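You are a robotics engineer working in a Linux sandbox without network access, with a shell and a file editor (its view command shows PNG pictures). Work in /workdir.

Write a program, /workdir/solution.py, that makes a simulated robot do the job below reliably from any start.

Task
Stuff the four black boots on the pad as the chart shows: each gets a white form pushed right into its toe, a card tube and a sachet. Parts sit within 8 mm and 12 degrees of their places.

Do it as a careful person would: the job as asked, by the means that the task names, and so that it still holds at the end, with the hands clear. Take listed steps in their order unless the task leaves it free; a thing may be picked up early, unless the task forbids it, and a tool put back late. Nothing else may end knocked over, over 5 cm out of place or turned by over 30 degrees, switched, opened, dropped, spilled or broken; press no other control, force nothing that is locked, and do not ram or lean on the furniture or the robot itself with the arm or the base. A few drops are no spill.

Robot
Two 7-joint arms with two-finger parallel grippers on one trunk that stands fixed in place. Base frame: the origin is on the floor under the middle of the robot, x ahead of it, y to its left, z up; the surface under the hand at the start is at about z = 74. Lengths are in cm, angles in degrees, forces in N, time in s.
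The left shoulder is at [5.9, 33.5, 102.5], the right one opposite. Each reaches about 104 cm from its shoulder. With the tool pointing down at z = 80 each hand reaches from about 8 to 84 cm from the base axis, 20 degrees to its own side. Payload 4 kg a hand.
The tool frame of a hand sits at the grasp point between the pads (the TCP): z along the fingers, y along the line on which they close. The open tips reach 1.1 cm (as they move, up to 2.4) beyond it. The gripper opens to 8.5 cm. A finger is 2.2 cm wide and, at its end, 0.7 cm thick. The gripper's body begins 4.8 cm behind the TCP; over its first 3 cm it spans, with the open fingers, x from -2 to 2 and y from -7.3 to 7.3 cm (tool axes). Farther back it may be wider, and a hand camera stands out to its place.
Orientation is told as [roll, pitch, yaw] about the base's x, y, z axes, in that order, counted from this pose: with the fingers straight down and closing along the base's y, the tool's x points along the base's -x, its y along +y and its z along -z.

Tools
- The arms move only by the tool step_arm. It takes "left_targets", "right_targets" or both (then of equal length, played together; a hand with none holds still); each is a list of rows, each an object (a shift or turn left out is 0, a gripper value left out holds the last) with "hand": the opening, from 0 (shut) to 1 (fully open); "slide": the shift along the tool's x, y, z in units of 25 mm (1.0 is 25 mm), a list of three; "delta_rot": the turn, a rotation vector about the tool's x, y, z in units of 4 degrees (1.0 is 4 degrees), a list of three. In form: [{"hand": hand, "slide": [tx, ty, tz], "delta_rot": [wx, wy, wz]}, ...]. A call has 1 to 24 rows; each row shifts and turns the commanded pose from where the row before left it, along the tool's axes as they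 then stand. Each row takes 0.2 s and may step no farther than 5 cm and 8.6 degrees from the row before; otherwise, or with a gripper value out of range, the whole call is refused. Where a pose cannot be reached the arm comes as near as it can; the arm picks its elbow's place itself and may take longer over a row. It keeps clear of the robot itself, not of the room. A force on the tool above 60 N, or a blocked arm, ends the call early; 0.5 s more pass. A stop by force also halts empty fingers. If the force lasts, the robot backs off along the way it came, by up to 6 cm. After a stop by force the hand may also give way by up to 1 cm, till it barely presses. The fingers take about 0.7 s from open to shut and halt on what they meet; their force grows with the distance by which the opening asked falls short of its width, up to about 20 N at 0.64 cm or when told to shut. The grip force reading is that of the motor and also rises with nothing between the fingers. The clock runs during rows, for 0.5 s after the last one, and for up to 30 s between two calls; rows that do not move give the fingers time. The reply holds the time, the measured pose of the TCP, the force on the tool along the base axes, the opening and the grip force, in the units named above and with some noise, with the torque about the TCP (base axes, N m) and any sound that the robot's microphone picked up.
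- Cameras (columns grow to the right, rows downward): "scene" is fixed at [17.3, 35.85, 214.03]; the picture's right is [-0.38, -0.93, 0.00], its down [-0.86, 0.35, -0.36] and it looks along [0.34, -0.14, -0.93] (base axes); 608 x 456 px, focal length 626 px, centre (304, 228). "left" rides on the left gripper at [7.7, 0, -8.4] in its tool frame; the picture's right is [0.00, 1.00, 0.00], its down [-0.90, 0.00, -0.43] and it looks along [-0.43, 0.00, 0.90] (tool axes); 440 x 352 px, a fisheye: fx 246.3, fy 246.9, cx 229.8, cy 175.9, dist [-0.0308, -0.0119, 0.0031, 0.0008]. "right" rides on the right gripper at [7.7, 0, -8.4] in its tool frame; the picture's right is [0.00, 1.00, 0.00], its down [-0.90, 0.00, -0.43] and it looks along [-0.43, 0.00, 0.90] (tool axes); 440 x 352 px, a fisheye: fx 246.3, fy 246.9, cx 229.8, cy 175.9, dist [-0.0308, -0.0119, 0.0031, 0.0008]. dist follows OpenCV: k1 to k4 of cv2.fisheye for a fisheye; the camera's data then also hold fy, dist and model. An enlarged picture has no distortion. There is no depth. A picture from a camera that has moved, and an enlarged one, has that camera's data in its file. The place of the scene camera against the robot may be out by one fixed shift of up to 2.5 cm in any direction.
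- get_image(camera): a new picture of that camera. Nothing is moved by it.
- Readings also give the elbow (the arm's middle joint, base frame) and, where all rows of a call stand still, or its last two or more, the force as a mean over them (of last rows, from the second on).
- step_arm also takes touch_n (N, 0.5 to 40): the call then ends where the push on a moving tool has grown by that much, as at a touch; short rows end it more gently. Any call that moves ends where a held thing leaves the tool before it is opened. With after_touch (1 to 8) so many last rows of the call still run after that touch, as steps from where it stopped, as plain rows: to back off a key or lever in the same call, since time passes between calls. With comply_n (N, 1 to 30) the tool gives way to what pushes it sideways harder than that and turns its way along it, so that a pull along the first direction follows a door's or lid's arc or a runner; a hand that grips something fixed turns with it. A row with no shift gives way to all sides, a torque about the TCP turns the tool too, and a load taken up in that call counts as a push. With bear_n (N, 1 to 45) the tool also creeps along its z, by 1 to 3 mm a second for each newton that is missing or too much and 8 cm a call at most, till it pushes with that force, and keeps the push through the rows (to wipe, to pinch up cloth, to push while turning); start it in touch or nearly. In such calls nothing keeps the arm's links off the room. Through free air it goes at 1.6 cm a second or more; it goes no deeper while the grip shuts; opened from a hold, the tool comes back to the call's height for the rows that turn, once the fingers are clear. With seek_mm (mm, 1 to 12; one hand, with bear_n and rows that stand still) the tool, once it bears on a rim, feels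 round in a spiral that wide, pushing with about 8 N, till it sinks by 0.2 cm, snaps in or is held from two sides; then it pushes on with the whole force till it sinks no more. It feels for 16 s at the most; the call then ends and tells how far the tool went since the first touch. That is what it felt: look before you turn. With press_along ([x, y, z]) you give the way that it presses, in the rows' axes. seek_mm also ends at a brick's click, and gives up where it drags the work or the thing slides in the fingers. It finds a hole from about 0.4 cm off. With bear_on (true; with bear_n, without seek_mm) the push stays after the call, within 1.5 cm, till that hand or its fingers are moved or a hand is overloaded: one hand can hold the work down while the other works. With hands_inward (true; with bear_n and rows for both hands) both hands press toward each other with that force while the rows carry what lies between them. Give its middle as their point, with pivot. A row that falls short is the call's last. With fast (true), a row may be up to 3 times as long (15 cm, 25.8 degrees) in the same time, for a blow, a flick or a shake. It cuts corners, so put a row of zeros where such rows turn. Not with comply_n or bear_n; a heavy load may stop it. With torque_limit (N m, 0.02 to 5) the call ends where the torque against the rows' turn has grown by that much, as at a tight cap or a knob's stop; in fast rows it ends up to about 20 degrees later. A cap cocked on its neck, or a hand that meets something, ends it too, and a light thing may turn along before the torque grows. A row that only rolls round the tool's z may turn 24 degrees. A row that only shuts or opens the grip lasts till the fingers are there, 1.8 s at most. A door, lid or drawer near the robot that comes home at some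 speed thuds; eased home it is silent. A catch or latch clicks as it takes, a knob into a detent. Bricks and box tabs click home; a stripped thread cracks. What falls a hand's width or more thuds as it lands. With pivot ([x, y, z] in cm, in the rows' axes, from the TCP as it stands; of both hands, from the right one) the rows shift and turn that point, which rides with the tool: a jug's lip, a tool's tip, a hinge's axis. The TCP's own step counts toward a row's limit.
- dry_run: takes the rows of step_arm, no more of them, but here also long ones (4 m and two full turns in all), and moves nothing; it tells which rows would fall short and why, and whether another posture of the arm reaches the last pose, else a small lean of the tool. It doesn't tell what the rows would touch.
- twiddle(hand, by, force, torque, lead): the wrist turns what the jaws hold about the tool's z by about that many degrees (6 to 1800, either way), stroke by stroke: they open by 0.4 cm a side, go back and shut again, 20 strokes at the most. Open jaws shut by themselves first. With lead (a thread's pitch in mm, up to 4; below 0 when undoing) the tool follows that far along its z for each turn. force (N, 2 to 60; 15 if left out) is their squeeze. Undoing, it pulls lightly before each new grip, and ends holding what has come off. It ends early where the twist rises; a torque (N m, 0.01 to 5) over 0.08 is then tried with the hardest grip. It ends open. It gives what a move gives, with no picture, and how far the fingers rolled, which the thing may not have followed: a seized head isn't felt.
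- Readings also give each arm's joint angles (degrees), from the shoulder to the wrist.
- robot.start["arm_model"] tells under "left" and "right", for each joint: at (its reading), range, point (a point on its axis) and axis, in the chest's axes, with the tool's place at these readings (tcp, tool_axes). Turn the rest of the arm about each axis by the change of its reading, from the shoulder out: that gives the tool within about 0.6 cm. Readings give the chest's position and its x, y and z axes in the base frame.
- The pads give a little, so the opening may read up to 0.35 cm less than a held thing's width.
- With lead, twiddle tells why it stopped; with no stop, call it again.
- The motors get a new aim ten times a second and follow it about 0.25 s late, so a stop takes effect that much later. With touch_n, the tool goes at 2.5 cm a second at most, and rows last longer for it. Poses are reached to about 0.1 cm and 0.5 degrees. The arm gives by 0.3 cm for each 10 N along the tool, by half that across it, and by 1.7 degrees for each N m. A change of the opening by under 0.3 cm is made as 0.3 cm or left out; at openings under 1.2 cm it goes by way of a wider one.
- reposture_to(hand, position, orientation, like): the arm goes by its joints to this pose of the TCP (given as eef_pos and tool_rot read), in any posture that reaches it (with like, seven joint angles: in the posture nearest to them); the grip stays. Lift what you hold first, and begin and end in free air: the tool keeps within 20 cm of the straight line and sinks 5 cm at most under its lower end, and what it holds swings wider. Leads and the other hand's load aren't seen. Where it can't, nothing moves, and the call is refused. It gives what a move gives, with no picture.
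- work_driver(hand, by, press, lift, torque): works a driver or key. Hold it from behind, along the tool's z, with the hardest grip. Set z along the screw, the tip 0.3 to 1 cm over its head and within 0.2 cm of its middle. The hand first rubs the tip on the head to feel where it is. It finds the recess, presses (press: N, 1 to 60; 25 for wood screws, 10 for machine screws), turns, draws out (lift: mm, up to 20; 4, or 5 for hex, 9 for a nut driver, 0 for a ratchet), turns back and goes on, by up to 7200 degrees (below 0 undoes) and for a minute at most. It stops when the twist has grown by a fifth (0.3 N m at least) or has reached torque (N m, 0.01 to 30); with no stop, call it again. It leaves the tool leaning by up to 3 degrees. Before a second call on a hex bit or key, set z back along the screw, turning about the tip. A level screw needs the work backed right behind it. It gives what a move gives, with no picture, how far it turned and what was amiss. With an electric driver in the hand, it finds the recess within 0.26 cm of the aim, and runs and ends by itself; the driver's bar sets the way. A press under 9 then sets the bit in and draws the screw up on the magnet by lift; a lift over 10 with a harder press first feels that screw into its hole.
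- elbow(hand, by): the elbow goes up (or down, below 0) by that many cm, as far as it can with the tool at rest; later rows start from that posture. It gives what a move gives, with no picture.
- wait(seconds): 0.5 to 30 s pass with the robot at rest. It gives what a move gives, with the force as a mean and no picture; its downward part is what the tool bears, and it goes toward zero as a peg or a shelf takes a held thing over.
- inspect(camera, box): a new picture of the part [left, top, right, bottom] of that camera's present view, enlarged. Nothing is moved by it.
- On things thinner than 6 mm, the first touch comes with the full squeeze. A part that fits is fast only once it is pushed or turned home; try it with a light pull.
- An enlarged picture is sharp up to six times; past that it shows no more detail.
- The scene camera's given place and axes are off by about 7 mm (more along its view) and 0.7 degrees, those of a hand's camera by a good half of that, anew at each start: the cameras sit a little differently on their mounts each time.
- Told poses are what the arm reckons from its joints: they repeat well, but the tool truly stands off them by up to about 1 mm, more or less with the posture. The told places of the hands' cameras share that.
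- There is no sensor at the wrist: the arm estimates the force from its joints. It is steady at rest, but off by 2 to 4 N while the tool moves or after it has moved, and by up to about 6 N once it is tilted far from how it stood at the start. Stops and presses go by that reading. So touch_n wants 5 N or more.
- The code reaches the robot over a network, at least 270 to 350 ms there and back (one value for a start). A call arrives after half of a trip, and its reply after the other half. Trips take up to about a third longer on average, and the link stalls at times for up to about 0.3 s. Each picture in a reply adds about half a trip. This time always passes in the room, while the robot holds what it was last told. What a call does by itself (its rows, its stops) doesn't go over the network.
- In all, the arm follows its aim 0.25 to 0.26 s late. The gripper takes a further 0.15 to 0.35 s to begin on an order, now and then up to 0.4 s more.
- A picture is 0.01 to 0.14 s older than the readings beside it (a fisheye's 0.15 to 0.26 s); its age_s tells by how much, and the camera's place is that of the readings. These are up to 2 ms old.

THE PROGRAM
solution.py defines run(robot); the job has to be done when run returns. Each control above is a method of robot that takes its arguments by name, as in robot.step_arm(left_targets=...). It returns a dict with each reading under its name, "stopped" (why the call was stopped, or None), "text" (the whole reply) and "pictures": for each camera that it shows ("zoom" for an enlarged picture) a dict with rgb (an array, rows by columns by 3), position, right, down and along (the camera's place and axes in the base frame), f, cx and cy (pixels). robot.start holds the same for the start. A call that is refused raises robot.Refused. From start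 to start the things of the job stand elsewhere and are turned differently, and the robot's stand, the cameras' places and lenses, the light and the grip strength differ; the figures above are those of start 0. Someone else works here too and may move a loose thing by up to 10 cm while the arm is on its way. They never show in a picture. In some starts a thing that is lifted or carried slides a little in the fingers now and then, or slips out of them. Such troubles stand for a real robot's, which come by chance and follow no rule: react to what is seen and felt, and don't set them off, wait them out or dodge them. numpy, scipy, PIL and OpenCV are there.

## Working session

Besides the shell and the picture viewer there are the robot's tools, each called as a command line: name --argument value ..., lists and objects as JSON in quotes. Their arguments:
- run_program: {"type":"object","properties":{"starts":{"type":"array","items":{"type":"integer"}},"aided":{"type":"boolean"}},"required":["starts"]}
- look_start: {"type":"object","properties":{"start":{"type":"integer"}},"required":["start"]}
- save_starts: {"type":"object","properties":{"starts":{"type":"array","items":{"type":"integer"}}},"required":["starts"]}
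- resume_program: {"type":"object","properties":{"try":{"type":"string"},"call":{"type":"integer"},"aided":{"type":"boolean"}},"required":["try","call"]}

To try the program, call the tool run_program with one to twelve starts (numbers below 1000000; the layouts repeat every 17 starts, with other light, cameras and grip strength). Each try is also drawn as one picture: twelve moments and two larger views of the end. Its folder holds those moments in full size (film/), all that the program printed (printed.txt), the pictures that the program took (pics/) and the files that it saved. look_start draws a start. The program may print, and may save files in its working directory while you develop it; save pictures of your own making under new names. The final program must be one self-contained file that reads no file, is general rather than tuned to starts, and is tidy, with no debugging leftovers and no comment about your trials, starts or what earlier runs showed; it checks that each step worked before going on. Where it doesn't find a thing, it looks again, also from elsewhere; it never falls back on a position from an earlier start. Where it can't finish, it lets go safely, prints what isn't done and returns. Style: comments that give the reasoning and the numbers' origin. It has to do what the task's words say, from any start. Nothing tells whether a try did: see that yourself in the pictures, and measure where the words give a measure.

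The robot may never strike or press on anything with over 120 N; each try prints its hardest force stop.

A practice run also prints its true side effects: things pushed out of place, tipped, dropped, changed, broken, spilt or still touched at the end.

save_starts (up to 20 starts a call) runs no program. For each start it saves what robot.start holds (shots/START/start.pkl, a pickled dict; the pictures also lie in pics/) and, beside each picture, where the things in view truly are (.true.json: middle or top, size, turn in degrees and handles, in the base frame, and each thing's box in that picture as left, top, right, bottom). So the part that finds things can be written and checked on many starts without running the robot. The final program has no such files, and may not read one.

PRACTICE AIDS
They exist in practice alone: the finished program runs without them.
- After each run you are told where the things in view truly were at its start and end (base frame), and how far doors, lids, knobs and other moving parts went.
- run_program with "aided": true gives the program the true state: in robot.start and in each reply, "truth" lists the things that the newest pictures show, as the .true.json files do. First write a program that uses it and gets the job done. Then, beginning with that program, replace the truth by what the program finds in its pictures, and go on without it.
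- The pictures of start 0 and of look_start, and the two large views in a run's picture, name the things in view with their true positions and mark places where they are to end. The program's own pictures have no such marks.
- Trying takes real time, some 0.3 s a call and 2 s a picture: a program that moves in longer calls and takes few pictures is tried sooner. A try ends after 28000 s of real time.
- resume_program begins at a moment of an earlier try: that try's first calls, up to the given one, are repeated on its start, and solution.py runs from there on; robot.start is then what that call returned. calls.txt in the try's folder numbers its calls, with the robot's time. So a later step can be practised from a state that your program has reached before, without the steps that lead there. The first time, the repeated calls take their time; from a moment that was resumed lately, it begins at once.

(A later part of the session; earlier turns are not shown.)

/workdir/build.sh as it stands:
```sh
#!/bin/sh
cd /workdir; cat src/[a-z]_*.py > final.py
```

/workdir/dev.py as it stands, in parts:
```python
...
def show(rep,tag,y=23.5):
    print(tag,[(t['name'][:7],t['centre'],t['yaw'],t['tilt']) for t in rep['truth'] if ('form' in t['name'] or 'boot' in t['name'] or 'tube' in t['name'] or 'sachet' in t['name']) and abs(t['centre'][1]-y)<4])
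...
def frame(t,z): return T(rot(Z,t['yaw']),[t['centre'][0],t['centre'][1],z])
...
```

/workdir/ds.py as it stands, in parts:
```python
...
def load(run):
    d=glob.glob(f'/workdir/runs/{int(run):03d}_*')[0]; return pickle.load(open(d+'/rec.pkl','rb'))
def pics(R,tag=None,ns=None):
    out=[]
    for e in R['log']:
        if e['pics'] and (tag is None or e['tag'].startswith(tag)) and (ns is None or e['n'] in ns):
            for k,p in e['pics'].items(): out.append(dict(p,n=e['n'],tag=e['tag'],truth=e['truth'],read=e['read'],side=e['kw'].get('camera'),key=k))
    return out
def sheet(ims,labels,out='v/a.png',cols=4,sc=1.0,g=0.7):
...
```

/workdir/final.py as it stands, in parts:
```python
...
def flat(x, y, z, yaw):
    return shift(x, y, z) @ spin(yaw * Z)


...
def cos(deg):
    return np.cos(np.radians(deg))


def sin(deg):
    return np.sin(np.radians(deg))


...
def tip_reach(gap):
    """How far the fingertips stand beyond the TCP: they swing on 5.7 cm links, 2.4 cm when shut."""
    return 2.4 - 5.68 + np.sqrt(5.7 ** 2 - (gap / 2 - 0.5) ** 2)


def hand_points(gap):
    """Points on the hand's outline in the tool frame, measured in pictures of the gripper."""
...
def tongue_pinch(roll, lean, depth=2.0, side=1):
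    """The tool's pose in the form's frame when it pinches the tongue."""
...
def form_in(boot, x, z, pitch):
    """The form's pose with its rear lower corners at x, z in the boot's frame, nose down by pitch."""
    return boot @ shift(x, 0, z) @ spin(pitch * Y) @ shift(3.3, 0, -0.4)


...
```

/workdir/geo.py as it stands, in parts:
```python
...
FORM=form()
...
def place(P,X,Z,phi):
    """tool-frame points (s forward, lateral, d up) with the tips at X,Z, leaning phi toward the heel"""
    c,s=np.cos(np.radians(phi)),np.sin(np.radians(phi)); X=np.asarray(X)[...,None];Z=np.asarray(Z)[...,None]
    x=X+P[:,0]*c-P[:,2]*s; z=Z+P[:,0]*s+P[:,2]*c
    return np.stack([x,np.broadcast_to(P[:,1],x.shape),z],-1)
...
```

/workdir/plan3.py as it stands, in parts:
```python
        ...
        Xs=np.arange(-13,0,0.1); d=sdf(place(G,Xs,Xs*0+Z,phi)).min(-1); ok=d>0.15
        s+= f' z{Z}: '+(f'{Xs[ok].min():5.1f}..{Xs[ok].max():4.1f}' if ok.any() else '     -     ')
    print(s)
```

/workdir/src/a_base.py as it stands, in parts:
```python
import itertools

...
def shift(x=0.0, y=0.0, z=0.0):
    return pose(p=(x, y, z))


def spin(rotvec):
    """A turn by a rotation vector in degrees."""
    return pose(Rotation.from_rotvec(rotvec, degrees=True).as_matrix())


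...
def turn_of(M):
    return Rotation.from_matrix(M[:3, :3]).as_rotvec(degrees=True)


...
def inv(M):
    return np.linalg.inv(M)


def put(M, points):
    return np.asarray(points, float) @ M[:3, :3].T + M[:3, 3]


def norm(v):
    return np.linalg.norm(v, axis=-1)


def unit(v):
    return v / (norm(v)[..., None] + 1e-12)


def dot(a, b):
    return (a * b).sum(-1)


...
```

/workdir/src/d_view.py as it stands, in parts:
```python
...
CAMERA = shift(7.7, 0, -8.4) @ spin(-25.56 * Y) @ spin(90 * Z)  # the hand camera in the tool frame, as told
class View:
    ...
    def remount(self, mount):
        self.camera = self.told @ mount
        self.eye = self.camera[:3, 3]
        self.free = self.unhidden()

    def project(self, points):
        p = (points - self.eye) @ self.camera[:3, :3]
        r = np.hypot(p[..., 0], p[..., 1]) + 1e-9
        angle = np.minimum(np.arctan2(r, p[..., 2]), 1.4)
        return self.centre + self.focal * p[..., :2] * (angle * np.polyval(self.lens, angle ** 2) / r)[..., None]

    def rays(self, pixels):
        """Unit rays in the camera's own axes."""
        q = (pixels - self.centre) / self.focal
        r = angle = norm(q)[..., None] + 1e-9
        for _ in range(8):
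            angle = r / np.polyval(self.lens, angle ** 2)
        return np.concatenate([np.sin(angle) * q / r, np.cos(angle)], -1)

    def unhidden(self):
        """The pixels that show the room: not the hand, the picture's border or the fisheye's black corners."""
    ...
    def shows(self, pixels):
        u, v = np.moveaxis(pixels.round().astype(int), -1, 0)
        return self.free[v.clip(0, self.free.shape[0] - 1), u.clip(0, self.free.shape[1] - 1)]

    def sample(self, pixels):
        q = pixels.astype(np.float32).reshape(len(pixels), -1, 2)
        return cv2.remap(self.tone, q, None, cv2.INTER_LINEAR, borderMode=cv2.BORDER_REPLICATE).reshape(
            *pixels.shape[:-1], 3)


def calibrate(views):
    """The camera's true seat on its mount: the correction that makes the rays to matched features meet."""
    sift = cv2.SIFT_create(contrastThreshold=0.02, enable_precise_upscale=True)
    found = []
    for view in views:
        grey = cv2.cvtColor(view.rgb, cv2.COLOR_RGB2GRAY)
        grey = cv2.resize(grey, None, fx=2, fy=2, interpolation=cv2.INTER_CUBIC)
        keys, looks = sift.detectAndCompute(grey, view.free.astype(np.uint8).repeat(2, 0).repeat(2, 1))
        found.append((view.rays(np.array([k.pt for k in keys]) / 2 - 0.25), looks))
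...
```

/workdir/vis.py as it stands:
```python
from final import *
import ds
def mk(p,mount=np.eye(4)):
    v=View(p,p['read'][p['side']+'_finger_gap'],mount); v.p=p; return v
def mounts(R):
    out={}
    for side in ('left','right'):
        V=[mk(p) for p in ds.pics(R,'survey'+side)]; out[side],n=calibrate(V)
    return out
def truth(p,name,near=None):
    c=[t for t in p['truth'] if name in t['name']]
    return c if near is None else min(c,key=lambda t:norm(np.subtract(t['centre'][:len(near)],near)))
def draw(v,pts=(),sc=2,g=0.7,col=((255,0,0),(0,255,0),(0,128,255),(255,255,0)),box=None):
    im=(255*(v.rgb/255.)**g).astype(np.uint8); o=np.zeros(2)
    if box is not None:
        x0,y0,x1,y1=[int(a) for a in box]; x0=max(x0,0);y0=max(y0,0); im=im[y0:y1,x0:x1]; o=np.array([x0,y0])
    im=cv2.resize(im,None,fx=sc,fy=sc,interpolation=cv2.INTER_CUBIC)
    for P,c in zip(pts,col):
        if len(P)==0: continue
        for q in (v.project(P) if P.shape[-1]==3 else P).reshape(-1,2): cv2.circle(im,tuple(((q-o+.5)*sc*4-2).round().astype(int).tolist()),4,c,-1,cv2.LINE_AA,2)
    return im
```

View /workdir/v/a.png

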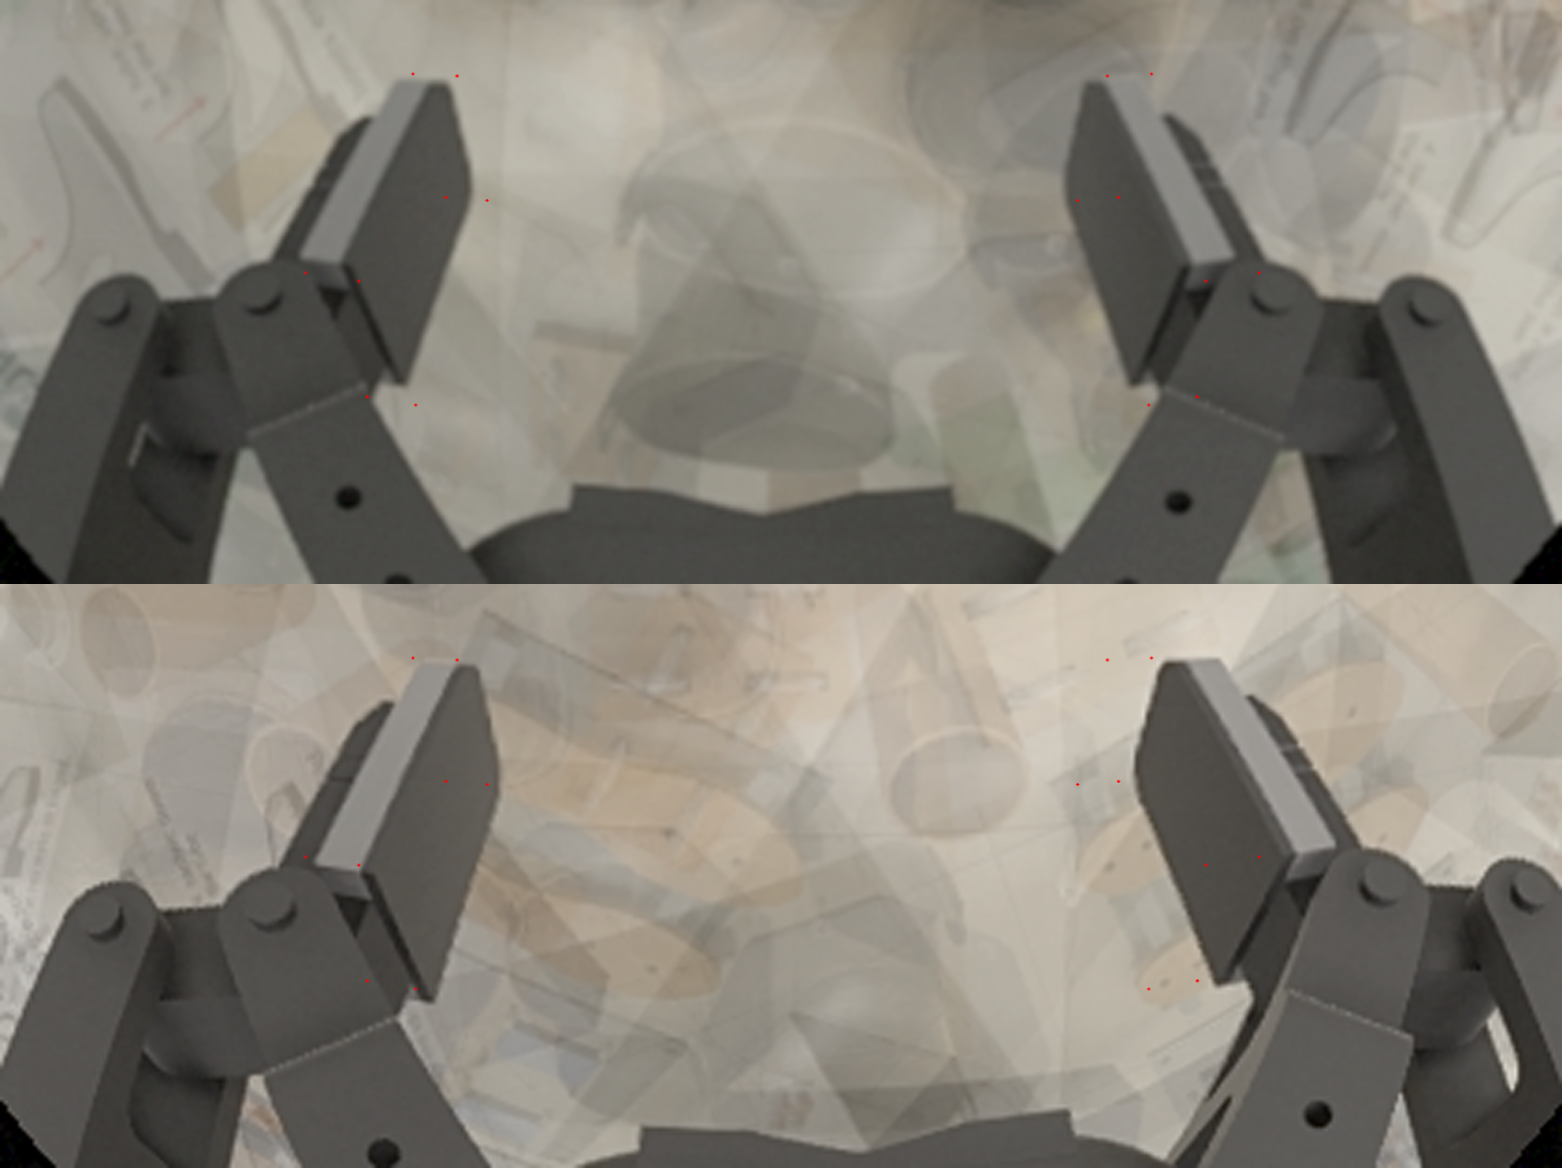

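```bash
cd /workdir; python - <<'E'
s=open('src/d_view.py').read()
i=s.index('def calibrate')
s=s[:i]+'''# An outline is an array of edge elements, each three vectors: a point, the edge's direction there,
# and a direction toward its darker side (zero where either side may be the darker).

def outline(points, darker=0.0):
    points = np.asarray(points, float)
    return np.stack([points, unit(np.gradient(points, axis=0)), np.broadcast_to(darker, points.shape)], 1)


def segment(a, b, darker=0.0, n=6):
    return outline(np.linspace(a, b, n + 2)[1:-1], darker)


def carried(M, edges):
    out = edges @ M[:3, :3].T
    out[:, 0] += M[:3, 3]
    return out


def profiles(view, edges, reach):
    """The picture's contrast across each visible edge element, every half pixel out to the reach."""
    at = view.project(edges[:, 0])
    along = unit(view.project(edges[:, 0] + 0.05 * edges[:, 1]) - at)
    across = along[:, ::-1] * (1, -1)
    sign = np.sign(dot(view.project(edges[:, 0] + 0.05 * edges[:, 2]) - at, across).round(4))
    offsets = np.arange(-reach - 1, reach + 1.1, 0.5)
    pixels = at[:, None] + offsets[:, None] * across[:, None]
    tone = sum(view.sample(pixels + k * along[:, None]) for k in (-1.5, 0, 1.5)) / 3
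    step = tone[:, :-4] - tone[:, 4:]
    contrast = np.where(sign[:, None] == 0, norm(step) / np.sqrt(3), sign[:, None] * step.mean(-1))
    return at, across, offsets[2:-2], contrast * view.shows(pixels[:, 2:-2]), view.shows(at)


def find_edges(view, edges, reach):
    """For each element the nearest clear edge in the picture: its normal, its pixel and a weight (0: none)."""
    at, across, offsets, contrast, shown = profiles(view, edges, reach)
    before, peak, after = contrast[:, :-2], contrast[:, 1:-1], contrast[:, 2:]
    weight = np.where((peak >= before) & (peak > after) & (peak > 1.5), peak / (peak + 6), 0)  # the grain is about 1.5
    best = (weight * np.exp(-0.7 * (offsets[1:-1] / reach) ** 2)).argmax(1)
    before, peak, after, weight = (a[np.arange(len(best)), best] for a in (before, peak, after, weight))
    offset = offsets[best + 1] + 0.25 * np.clip((after - before) / (2 * peak - before - after + 1e-6), -1, 1)
    return across, at + offset[:, None] * across, weight * shown


def fit(shape, views, guess, spread, reaches=(6, 3, 2), pivot=None):
    """Move a shape's outline onto the edges in the views. Gives its pose and the share of the outline that matches.

    shape(eye) is the outline that an eye sees, both in the thing's frame. spread says how far the thing may be
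    from the guess, in cm along and degrees about the pivot's axes (0: not at all).
    """
    pivot = guess if pivot is None else pivot
    spread, rest = np.array(spread, float), inv(pivot) @ guess
    free = spread > 0

    def placed(x):
        full = np.zeros(6)
        full[free] = x * spread[free]
        return pivot @ shift(*full[:3]) @ spin(full[3:]) @ rest

    x = np.zeros(free.sum())
    for reach in reaches:
        M, seen = placed(x), []
        for view in views:
            edges = shape(put(inv(M), view.eye))
            if len(edges):
                seen.append((view, edges[:, 0], *find_edges(view, carried(M, edges), reach)))

        def misses(x):
            M = placed(x)
            return np.concatenate([weight * dot(view.project(put(M, points)) - pixels, across)
                                   for view, points, across, pixels, weight in seen] + [0.4 * x])

        x = least_squares(misses, x, loss="cauchy", f_scale=reach / 6, diff_step=1e-3, max_nfev=12).x
    return placed(x), match(shape, views, placed(x))


def match(shape, views, M):
    """How well the pictures bear out the shape at this pose, from 0 to 1."""
    scores = []
    for view in views:
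        edges = shape(put(inv(M), view.eye))
        if len(edges):
            edges = carried(M, edges)
            across, pixels, weight = find_edges(view, edges, 2.5)
            at = view.project(edges[:, 0])
            scores += list((np.minimum(2 * weight, 1) * np.exp(-dot(at - pixels, across) ** 2 / 2))[view.shows(at)])
    return sum(scores) / max(len(scores), 25)


def pad_edges(gap):
    """The edges of the finger pads (2.2 by 0.7 by 3.75 cm) as their own camera sees them, in the tool frame."""
    inner, outer, tip = gap / 2, gap / 2 + 0.7, tip_reach(gap) + PADFIX[0]
    root = tip - 3.75 + PADFIX[1]
    edges = np.vstack([segment((1.1, inner + PADFIX[2], tip - 0.3), (1.1, inner + PADFIX[2], root), -X, 10),
                       segment((1.1, outer + PADFIX[3], tip - 1.2), (1.1, outer + PADFIX[3], root), Y),
                       segment((-1.1, inner + PADFIX[4], tip - 0.3), (-1.1, inner + PADFIX[4], root), X, 10),
                       segment((1, inner + PADFIX[4], tip), (-1, inner + PADFIX[4], tip), -Z),
                       segment((1.1, inner, tip), (1.1, outer, tip), 0.0, 4),
                       segment((1.1, inner, root), (1.1, outer, root), -Z, 4)])
    return np.vstack([edges, edges * (1, -1, 1)])


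PADFIX = np.zeros(5)


def matched_rays(views):
    """Rows of two views' numbers and their rays to a feature that both show."""
    sift = cv2.SIFT_create(contrastThreshold=0.02, enable_precise_upscale=True)
    found, pairs = [], []
    for view in views:
        grey = cv2.cvtColor(view.rgb, cv2.COLOR_RGB2GRAY)
        grey = cv2.resize(grey, None, fx=2, fy=2, interpolation=cv2.INTER_CUBIC)
        keys, looks = sift.detectAndCompute(grey, view.free.astype(np.uint8).repeat(2, 0).repeat(2, 1))
        found.append((view.rays(np.array([k.pt for k in keys]).reshape(-1, 2) / 2 - 0.25), looks))
    for i, j in itertools.combinations(range(len(views)), 2):
        if norm(views[i].eye - views[j].eye) > 3 and min(len(found[i][0]), len(found[j][0])) > 2:
            for a, b in cv2.BFMatcher().knnMatch(found[i][1], found[j][1], k=2):
                if a.distance < 0.7 * b.distance:
                    pairs.append([i, j, *found[i][0][a.queryIdx], *found[j][0][a.trainIdx]])
    return np.array(pairs).reshape(-1, 8)


def calibrate(views, use_pads=True):
    """The camera's true seat on its mount, from views with the hand open.

    Rays to a far feature must meet, which settles the camera's turn; the finger pads must show where they are,
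    which settles its place.
    """
    pairs, told = matched_rays(views), np.array([view.told for view in views])
    mount = lambda x: shift(*x[:3]) @ spin(x[3:])

    def ray_misses(x, pairs):
        A, B = ((told @ mount(x))[pairs[:, k].astype(int)] for k in (0, 1))
        a, b = dot(A[:, :3, :3], pairs[:, None, 2:5]), dot(B[:, :3, :3], pairs[:, None, 5:])
        across_a, across_b = (np.cross(B[:, :3, 3] - A[:, :3, 3], ray) for ray in (a, b))
        return views[0].focal[0] * dot(across_a, b) / np.hypot(norm(across_a), norm(across_b))  # pixels

    hand = copy.copy(views[0])  # in the mean of all views only the fingers stay sharp
    hand.tone, hand.free = np.mean([view.tone for view in views], 0), np.ones_like(hand.free)
    pads = carried(hand.told @ inv(CAMERA), pad_edges(hand.gap))
    x = np.zeros(6)
    for limit, reach in ((6, 0), (2, 0), (1.5, 6), (1.5, 3), (1, 2)):  # pixels
        good = pairs[abs(ray_misses(x, pairs)) < limit]
        hand.camera = hand.told @ mount(x)
        across, pixels, weight = find_edges(hand, pads, max(reach, 2))

        def misses(x):
            hand.camera = hand.told @ mount(x)
            on_pads = (reach > 0) * use_pads * weight * dot(hand.project(pads[:, 0]) - pixels, across)
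            # The rays' errors go together (the arm's own), so their number must not outvote the pads.
            return np.r_[ray_misses(x, good) * min(1, 10 / np.sqrt(len(good) + 1)), on_pads, 0.2 * x / 0.4]

        x = least_squares(misses, x, loss="soft_l1", f_scale=0.3).x
    calibrate.dbg = hand, pads, misses(x)[len(good):-6], weight
    return mount(x)
'''
s=s.replace('''        self.eye = self.camera[:3, 3]
        self.free = self.unhidden()
''','''        self.free = self.unhidden()

    @property
    def eye(self):
        return self.camera[:3, 3]
''')
open('src/d_view.py','w').write(s)
s=open('src/a_base.py').read().replace('import itertools','import copy\nimport itertools'); open('src/a_base.py','w').write(s)
s=open('vis.py').read().replace('out[side],n=calibrate(V)','out[side]=calibrate(V)'); open('vis.py','w').write(s)
E
./build.sh; cat > t.py <<'E'
from vis import *
np.set_printoptions(suppress=True,precision=2,linewidth=200)
R=ds.load(12); ims=[]
for side in ('left','right'):
    V=[mk(p) for p in ds.pics(R,'survey'+side)]
    for u in (False,True):
        M=calibrate(V,u); print(side,M[:3,3],turn_of(M))
    hand,pads,res,w=calibrate.dbg; print((res/(w+1e-9)).reshape(2,-1).round(1))
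    hand.rgb=np.mean([v.rgb for v in V],0).astype(np.uint8); ims.append(draw(hand,[pads[:,0]],sc=4,g=0.6,box=(60,195,400,320)))
ds.sheet(ims,['']*2,cols=1,g=1,sc=1)
E
python t.py
```

```text
left [ 0.18 -0.14  0.06] [-0.42  0.31  0.22]
left [ 0.18 -0.09  0.01] [-0.37  0.31  0.29]
[[ 0.   0.   0.   0.   0.   0.   0.   0.   0.   0.   0.2  0.2  0.2  0.2  0.1  0.1 -0.7 -0.8 -0.7 -0.9 -0.7 -0.8 -0.7 -0.8 -1.  -1.   1.   1.   1.   1.   1.1  0.7 -0.5 -0.2 -0.3 -0.2  1.2  0.   0.
   0. ]
 [ 0.   0.   0.   0.   0.   0.   0.   0.   0.   0.  -0.5 -0.5 -0.5 -0.5 -0.6 -0.7  0.4  0.4  0.3  0.5  0.4  0.4  0.4  0.3  0.4  0.5  0.   0.   0.   0.   0.  -1.3  0.  -0.9 -0.7 -0.9 -0.9 -0.6  0.
   0. ]]
right [-0.41  0.21  0.73] [-0.34  0.03  0.02]
right [-0.54  0.21  0.72] [-0.34  0.13  0.08]
[[ 0.   0.   0.   0.   0.   0.   0.   0.  -0.1  0.1  0.5  0.5  0.6  0.5  0.5  0.5 -0.1 -0.3 -0.4 -0.3 -0.2 -0.3 -0.3 -0.3 -0.2 -0.4 -0.4 -0.2 -0.1 -0.2 -0.1 -0.2  0.   0.9  0.   0.9 -0.6  0.  -0.
   0. ]
 [ 0.   0.   0.   0.   0.   0.   0.   0.   0.   0.  -0.6 -0.7 -0.7 -0.7 -0.7 -0.8  0.2  0.1  0.2  0.2  0.3  0.3  0.4  0.2  0.2  0.2  0.3  0.2  0.2  0.2  0.2  0.4 -0.3  0.1  1.3  0.   0.3  0.2  0.
   0.2]]
```

View /workdir/v/a.png

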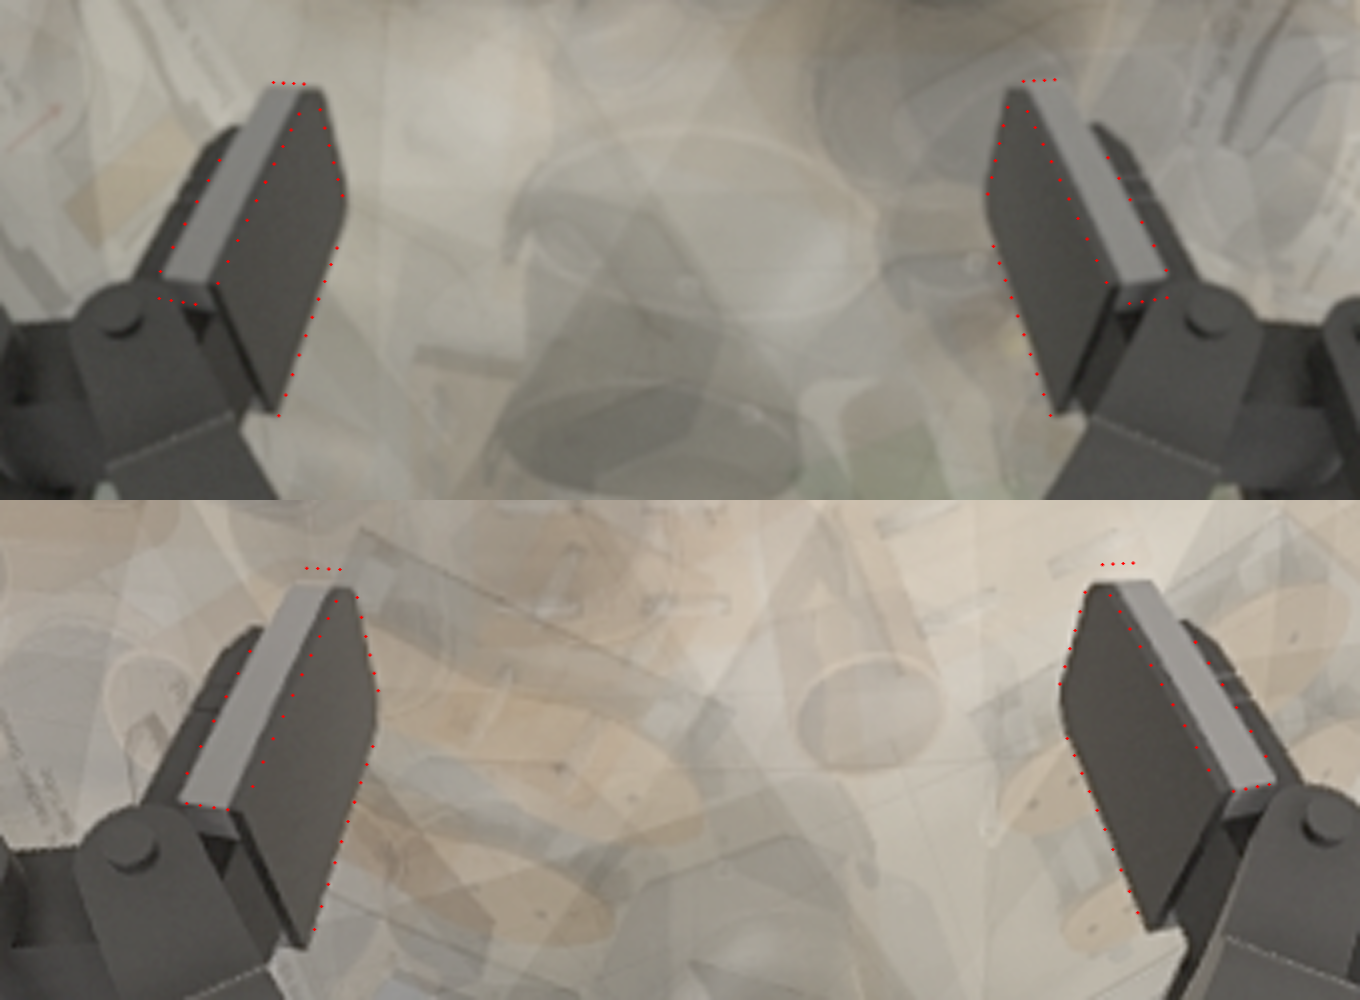

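```bash
cd /workdir; cat > t.py <<'E'
from vis import *
np.set_printoptions(suppress=True,precision=2,linewidth=200)
R=ds.load(12); m=shift(0.15,-0.07,-0.12)@spin([-0.33,0.35,0.25])
P=ds.pics(R,'surveyleft')+ds.pics(R,'rim')+ds.pics(R,ns=[64,66])
V=[mk(p,m) for p in P]
def rim(q,a=np.arange(0,360,6.)):
    x0,y0,A,B,z,sad,sl,egg,n=q
    c,s=cos(a),sin(a)
    pts=np.c_[x0+A*c,y0+B*s*(1+egg*c)*(1+n*c*c),z+sad*(c*c)+sl*c]
    return outline(pts,-np.c_[c,s,0*c])
ims=[]
for y in (34.7,23.5,9.5,-1.7):
    Bt=flat(62.1,y,0,0); q=np.array([-6.6,0,6.05,3.62,90.7,.7,0,0,0])
    vs=[v for v in V if norm(v.eye-put(Bt,(-6.6,0,91)))<45 and v.eye[2]-91>0.8*norm(v.eye[:2]-put(Bt,(-6.6,0,91))[:2])]
    for reach in (5,3,2,2):
        obs=[(v,*find_edges(v,carried(Bt,rim(q)),reach)) for v in vs]
        f=lambda q:np.concatenate([w*dot(v.project(put(Bt,rim(q)[:,0]))-px,n) for v,n,px,w in obs])
        q=least_squares(f,q,loss='cauchy',f_scale=0.3).x
    print(y,len(vs),q,np.mean([w.mean() for *_,w in obs]))
    v=min(vs,key=lambda v:norm(v.eye[:2]-put(Bt,(-6.6,0,91))[:2])); u=v.project(put(Bt,(-6.6,0,91)))
    ims.append(draw(v,[put(Bt,rim(q)[::2,0])],sc=3.5,g=0.55,box=(u[0]-55,u[1]-90,u[0]+55,u[1]+105)))
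ds.sheet(ims,['']*4,cols=4,g=1,sc=1)
E
python t.py
```

```text
34.7 10 [-6.64  0.21  5.98  3.73 90.95  0.95  0.14  0.01  0.04] 0.6501677562553377
23.5 11 [-6.59 -0.1   5.9   3.61 90.88  0.93  0.13 -0.02  0.05] 0.624871117497715
9.5 9 [-6.59  0.06  5.94  3.61 90.88  0.85  0.19 -0.    0.01] 0.5871656855564371
-1.7 6 [-6.67 -0.08  5.98  3.67 91.07  0.94  0.13  0.02  0.01] 0.4223319692399134
```

View /workdir/v/a.png

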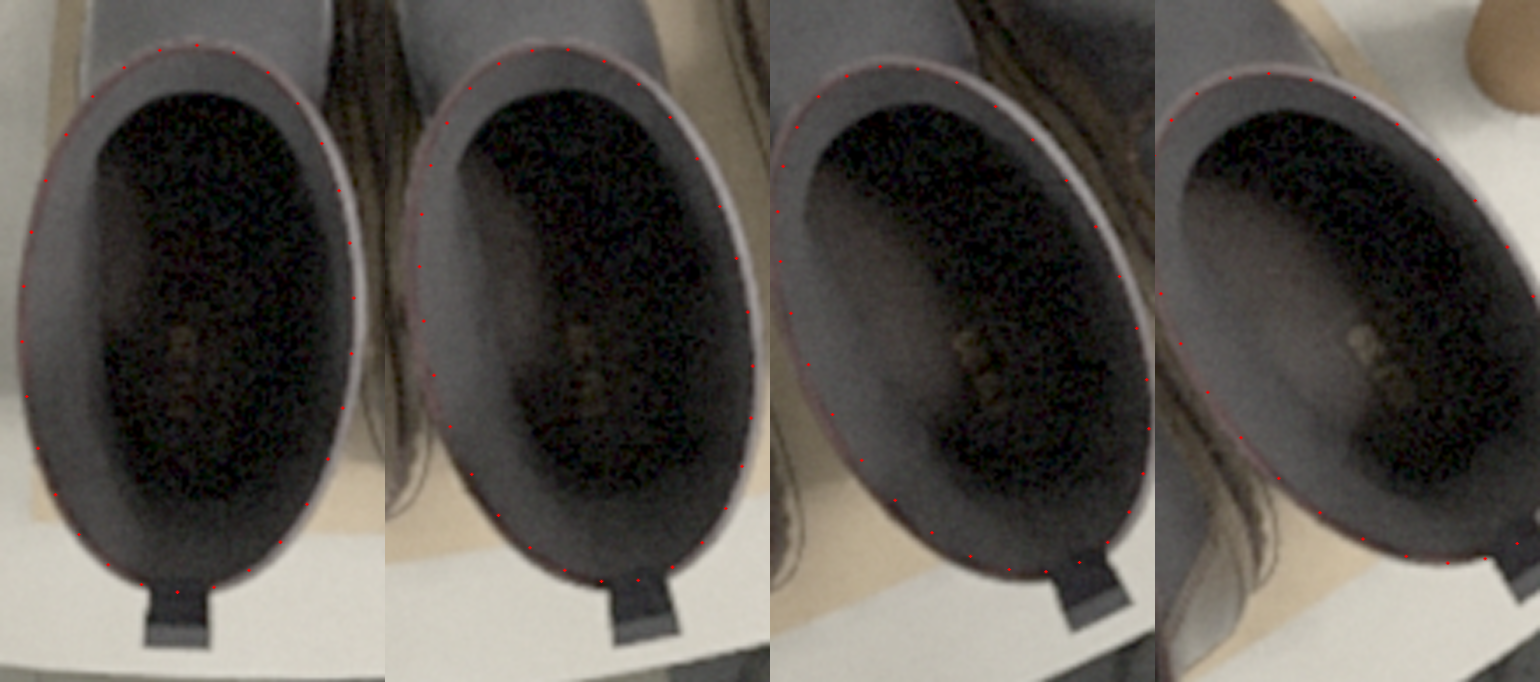

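```bash
cd /workdir; cat > plan4.py <<'E'
from final import *
import geo
from geo import FORM
# boot SDF shifted forward a little, rim a little higher
def sdf(P):
    Q=P-[0.15,0,0]; Q[...,2]-=np.clip((Q[...,2]-89)/2.3,0,1)*(0.55*((Q[...,0]+6.8)/6)**2-0.2).clip(-.2,.5); return geo.sdf(Q)
F=FORM.reshape(-1,3); Fn=F*(1,0.9,1)
H=hand_points(0.7); H=H[H[:,2]>-13]; H2=hand_points(1.6); H2=H2[H2[:,2]>-13]
G=tongue_pinch(18,30)
Xs=np.arange(-12,-1,0.2)
for Zc in (104,102,100,98,96,94,93,92,91,90,89):
    s=f'z{Zc}: '
    for th in (54,58,62,66,70):
        d=np.array([sdf(put(form_in(np.eye(4),x,Zc,th),F)).min() for x in Xs]); ok=d>max(min(d.max()-0.1,0.3),-1)
        s+=f' {th}: {Xs[ok].min():5.1f}..{Xs[ok].max():4.1f} ({d.max():.2f})'
    print(s)
for th in (62,56,50,44,38,32,28,24,20,16):
    s=f'th{th}: '; z0=76.3+11.2*sin(th)-0.0
    for dz in (0.2,0.6,1.0,1.5):
        Zc=z0+dz
        d=np.array([sdf(put(form_in(np.eye(4),x,Zc,th),Fn)).min() for x in Xs]); g=np.array([sdf(put(form_in(np.eye(4),x,Zc,th)@G,H2)).min() for x in Xs])
        ok=(d>0.05); ok2=g>0.1
        f=lambda ok:f'{Xs[ok].min():5.1f}..{Xs[ok].max():4.1f}' if ok.any() else '     -     '
        s+=f' z{Zc:.1f} F {f(ok)} G {f(ok2)}|'
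    print(s)
E
python plan4.py
```

```text
z104:  54: -12.0..-1.2 (4.22) 58: -12.0..-1.2 (3.88) 62: -12.0..-1.2 (3.54) 66: -12.0..-1.2 (3.25) 70: -12.0..-1.2 (3.00)
z102:  54: -12.0..-1.2 (2.47) 58: -12.0..-1.2 (2.18) 62: -12.0..-5.4 (1.90) 66: -12.0..-6.2 (1.67) 70: -12.0..-6.0 (1.50)
z100:  54: -12.0..-9.2 (1.15) 58: -12.0..-9.0 (0.99) 62: -12.0..-8.6 (0.88) 66: -12.0..-8.2 (0.81) 70: -12.0..-7.6 (0.78)
z98:  54: -12.0..-9.8 (0.66) 58: -12.0..-9.4 (0.64) 62: -12.0..-8.8 (0.61) 66: -11.8..-8.4 (0.59) 70: -11.2..-7.8 (0.58)
z96:  54: -11.8..-9.8 (0.51) 58: -11.4..-9.4 (0.48) 62: -11.0..-8.8 (0.48) 66: -10.4..-8.4 (0.47) 70: -10.0..-7.8 (0.45)
z94:  54: -10.2..-9.4 (0.30) 58:  -9.6..-8.8 (0.32) 62:  -9.4..-8.4 (0.32) 66:  -9.0..-7.8 (0.32) 70:  -8.8..-7.4 (0.32)
z93:  54:  -9.8..-8.8 (0.15) 58:  -9.2..-8.4 (0.22) 62:  -8.6..-7.8 (0.22) 66:  -8.8..-7.4 (0.21) 70:  -8.6..-7.0 (0.21)
z92:  54:  -9.0..-8.2 (0.09) 58:  -8.8..-7.8 (0.15) 62:  -8.2..-7.4 (0.17) 66:  -8.2..-7.0 (0.17) 70:  -8.0..-6.6 (0.17)
z91:  54:  -8.6..-7.8 (0.03) 58:  -8.2..-7.6 (0.13) 62:  -8.2..-7.0 (0.13) 66:  -8.2..-6.8 (0.13) 70:  -8.0..-6.4 (0.13)
z90:  54:  -8.2..-7.4 (0.04) 58:  -8.0..-7.0 (0.12) 62:  -8.0..-6.8 (0.13) 66:  -8.0..-6.6 (0.13) 70:  -7.8..-6.4 (0.13)
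z89:  54:  -8.0..-6.8 (0.03) 58:  -7.8..-6.6 (0.09) 62:  -7.8..-6.4 (0.08) 66:  -7.6..-6.2 (0.07) 70:  -7.6..-6.2 (0.07)
th62:  z86.4 F      -      G -12.0..-1.2| z86.8 F  -6.2..-5.8 G -12.0..-1.2| z87.2 F  -8.4..-5.8 G -12.0..-1.2| z87.7 F  -8.8..-5.8 G -12.0..-1.2|
th56:  z85.8 F      -      G -12.0..-5.4| z86.2 F  -7.2..-5.6 G -12.0..-1.2| z86.6 F  -8.8..-5.6 G -12.0..-1.2| z87.1 F  -8.8..-5.8 G -12.0..-1.2|
th50:  z85.1 F      -      G -12.0..-5.6| z85.5 F  -8.0..-5.4 G -12.0..-1.2| z85.9 F  -8.8..-5.6 G -12.0..-1.2| z86.4 F  -8.8..-5.8 G -12.0..-1.2|
th44:  z84.3 F      -      G -12.0..-6.0| z84.7 F  -8.6..-5.2 G -12.0..-4.6| z85.1 F  -8.6..-5.2 G -12.0..-1.2| z85.6 F  -8.6..-5.6 G -12.0..-1.2|
th38:  z83.4 F      -      G -11.4..-5.8| z83.8 F  -8.6..-4.6 G -11.6..-5.4| z84.2 F  -8.6..-5.0 G -12.0..-4.6| z84.7 F  -8.6..-5.4 G -12.0..-1.4|
th32:  z82.4 F      -      G  -9.0..-5.8| z82.8 F  -8.8..-4.2 G  -9.6..-5.2| z83.2 F  -8.6..-4.6 G -10.2..-4.8| z83.7 F  -8.4..-5.2 G -10.6..-4.4|
th28:  z81.8 F      -      G      -     | z82.2 F  -8.6..-4.0 G  -7.0..-5.0| z82.6 F  -8.6..-4.4 G  -8.2..-4.8| z83.1 F  -8.6..-5.0 G  -8.6..-4.2|
th24:  z81.1 F      -      G      -     | z81.5 F  -8.6..-3.4 G      -     | z81.9 F  -8.6..-4.0 G      -     | z82.4 F  -8.4..-4.8 G  -5.4..-4.4|
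th20:  z80.3 F      -      G      -     | z80.7 F  -8.4..-2.8 G      -     | z81.1 F  -8.4..-3.6 G      -     | z81.6 F  -8.2..-4.2 G      -     |
th16:  z79.6 F      -      G      -     | z80.0 F  -8.4..-2.0 G      -     | z80.4 F  -8.4..-2.8 G      -     | z80.9 F  -8.2..-3.8 G      -     |
```

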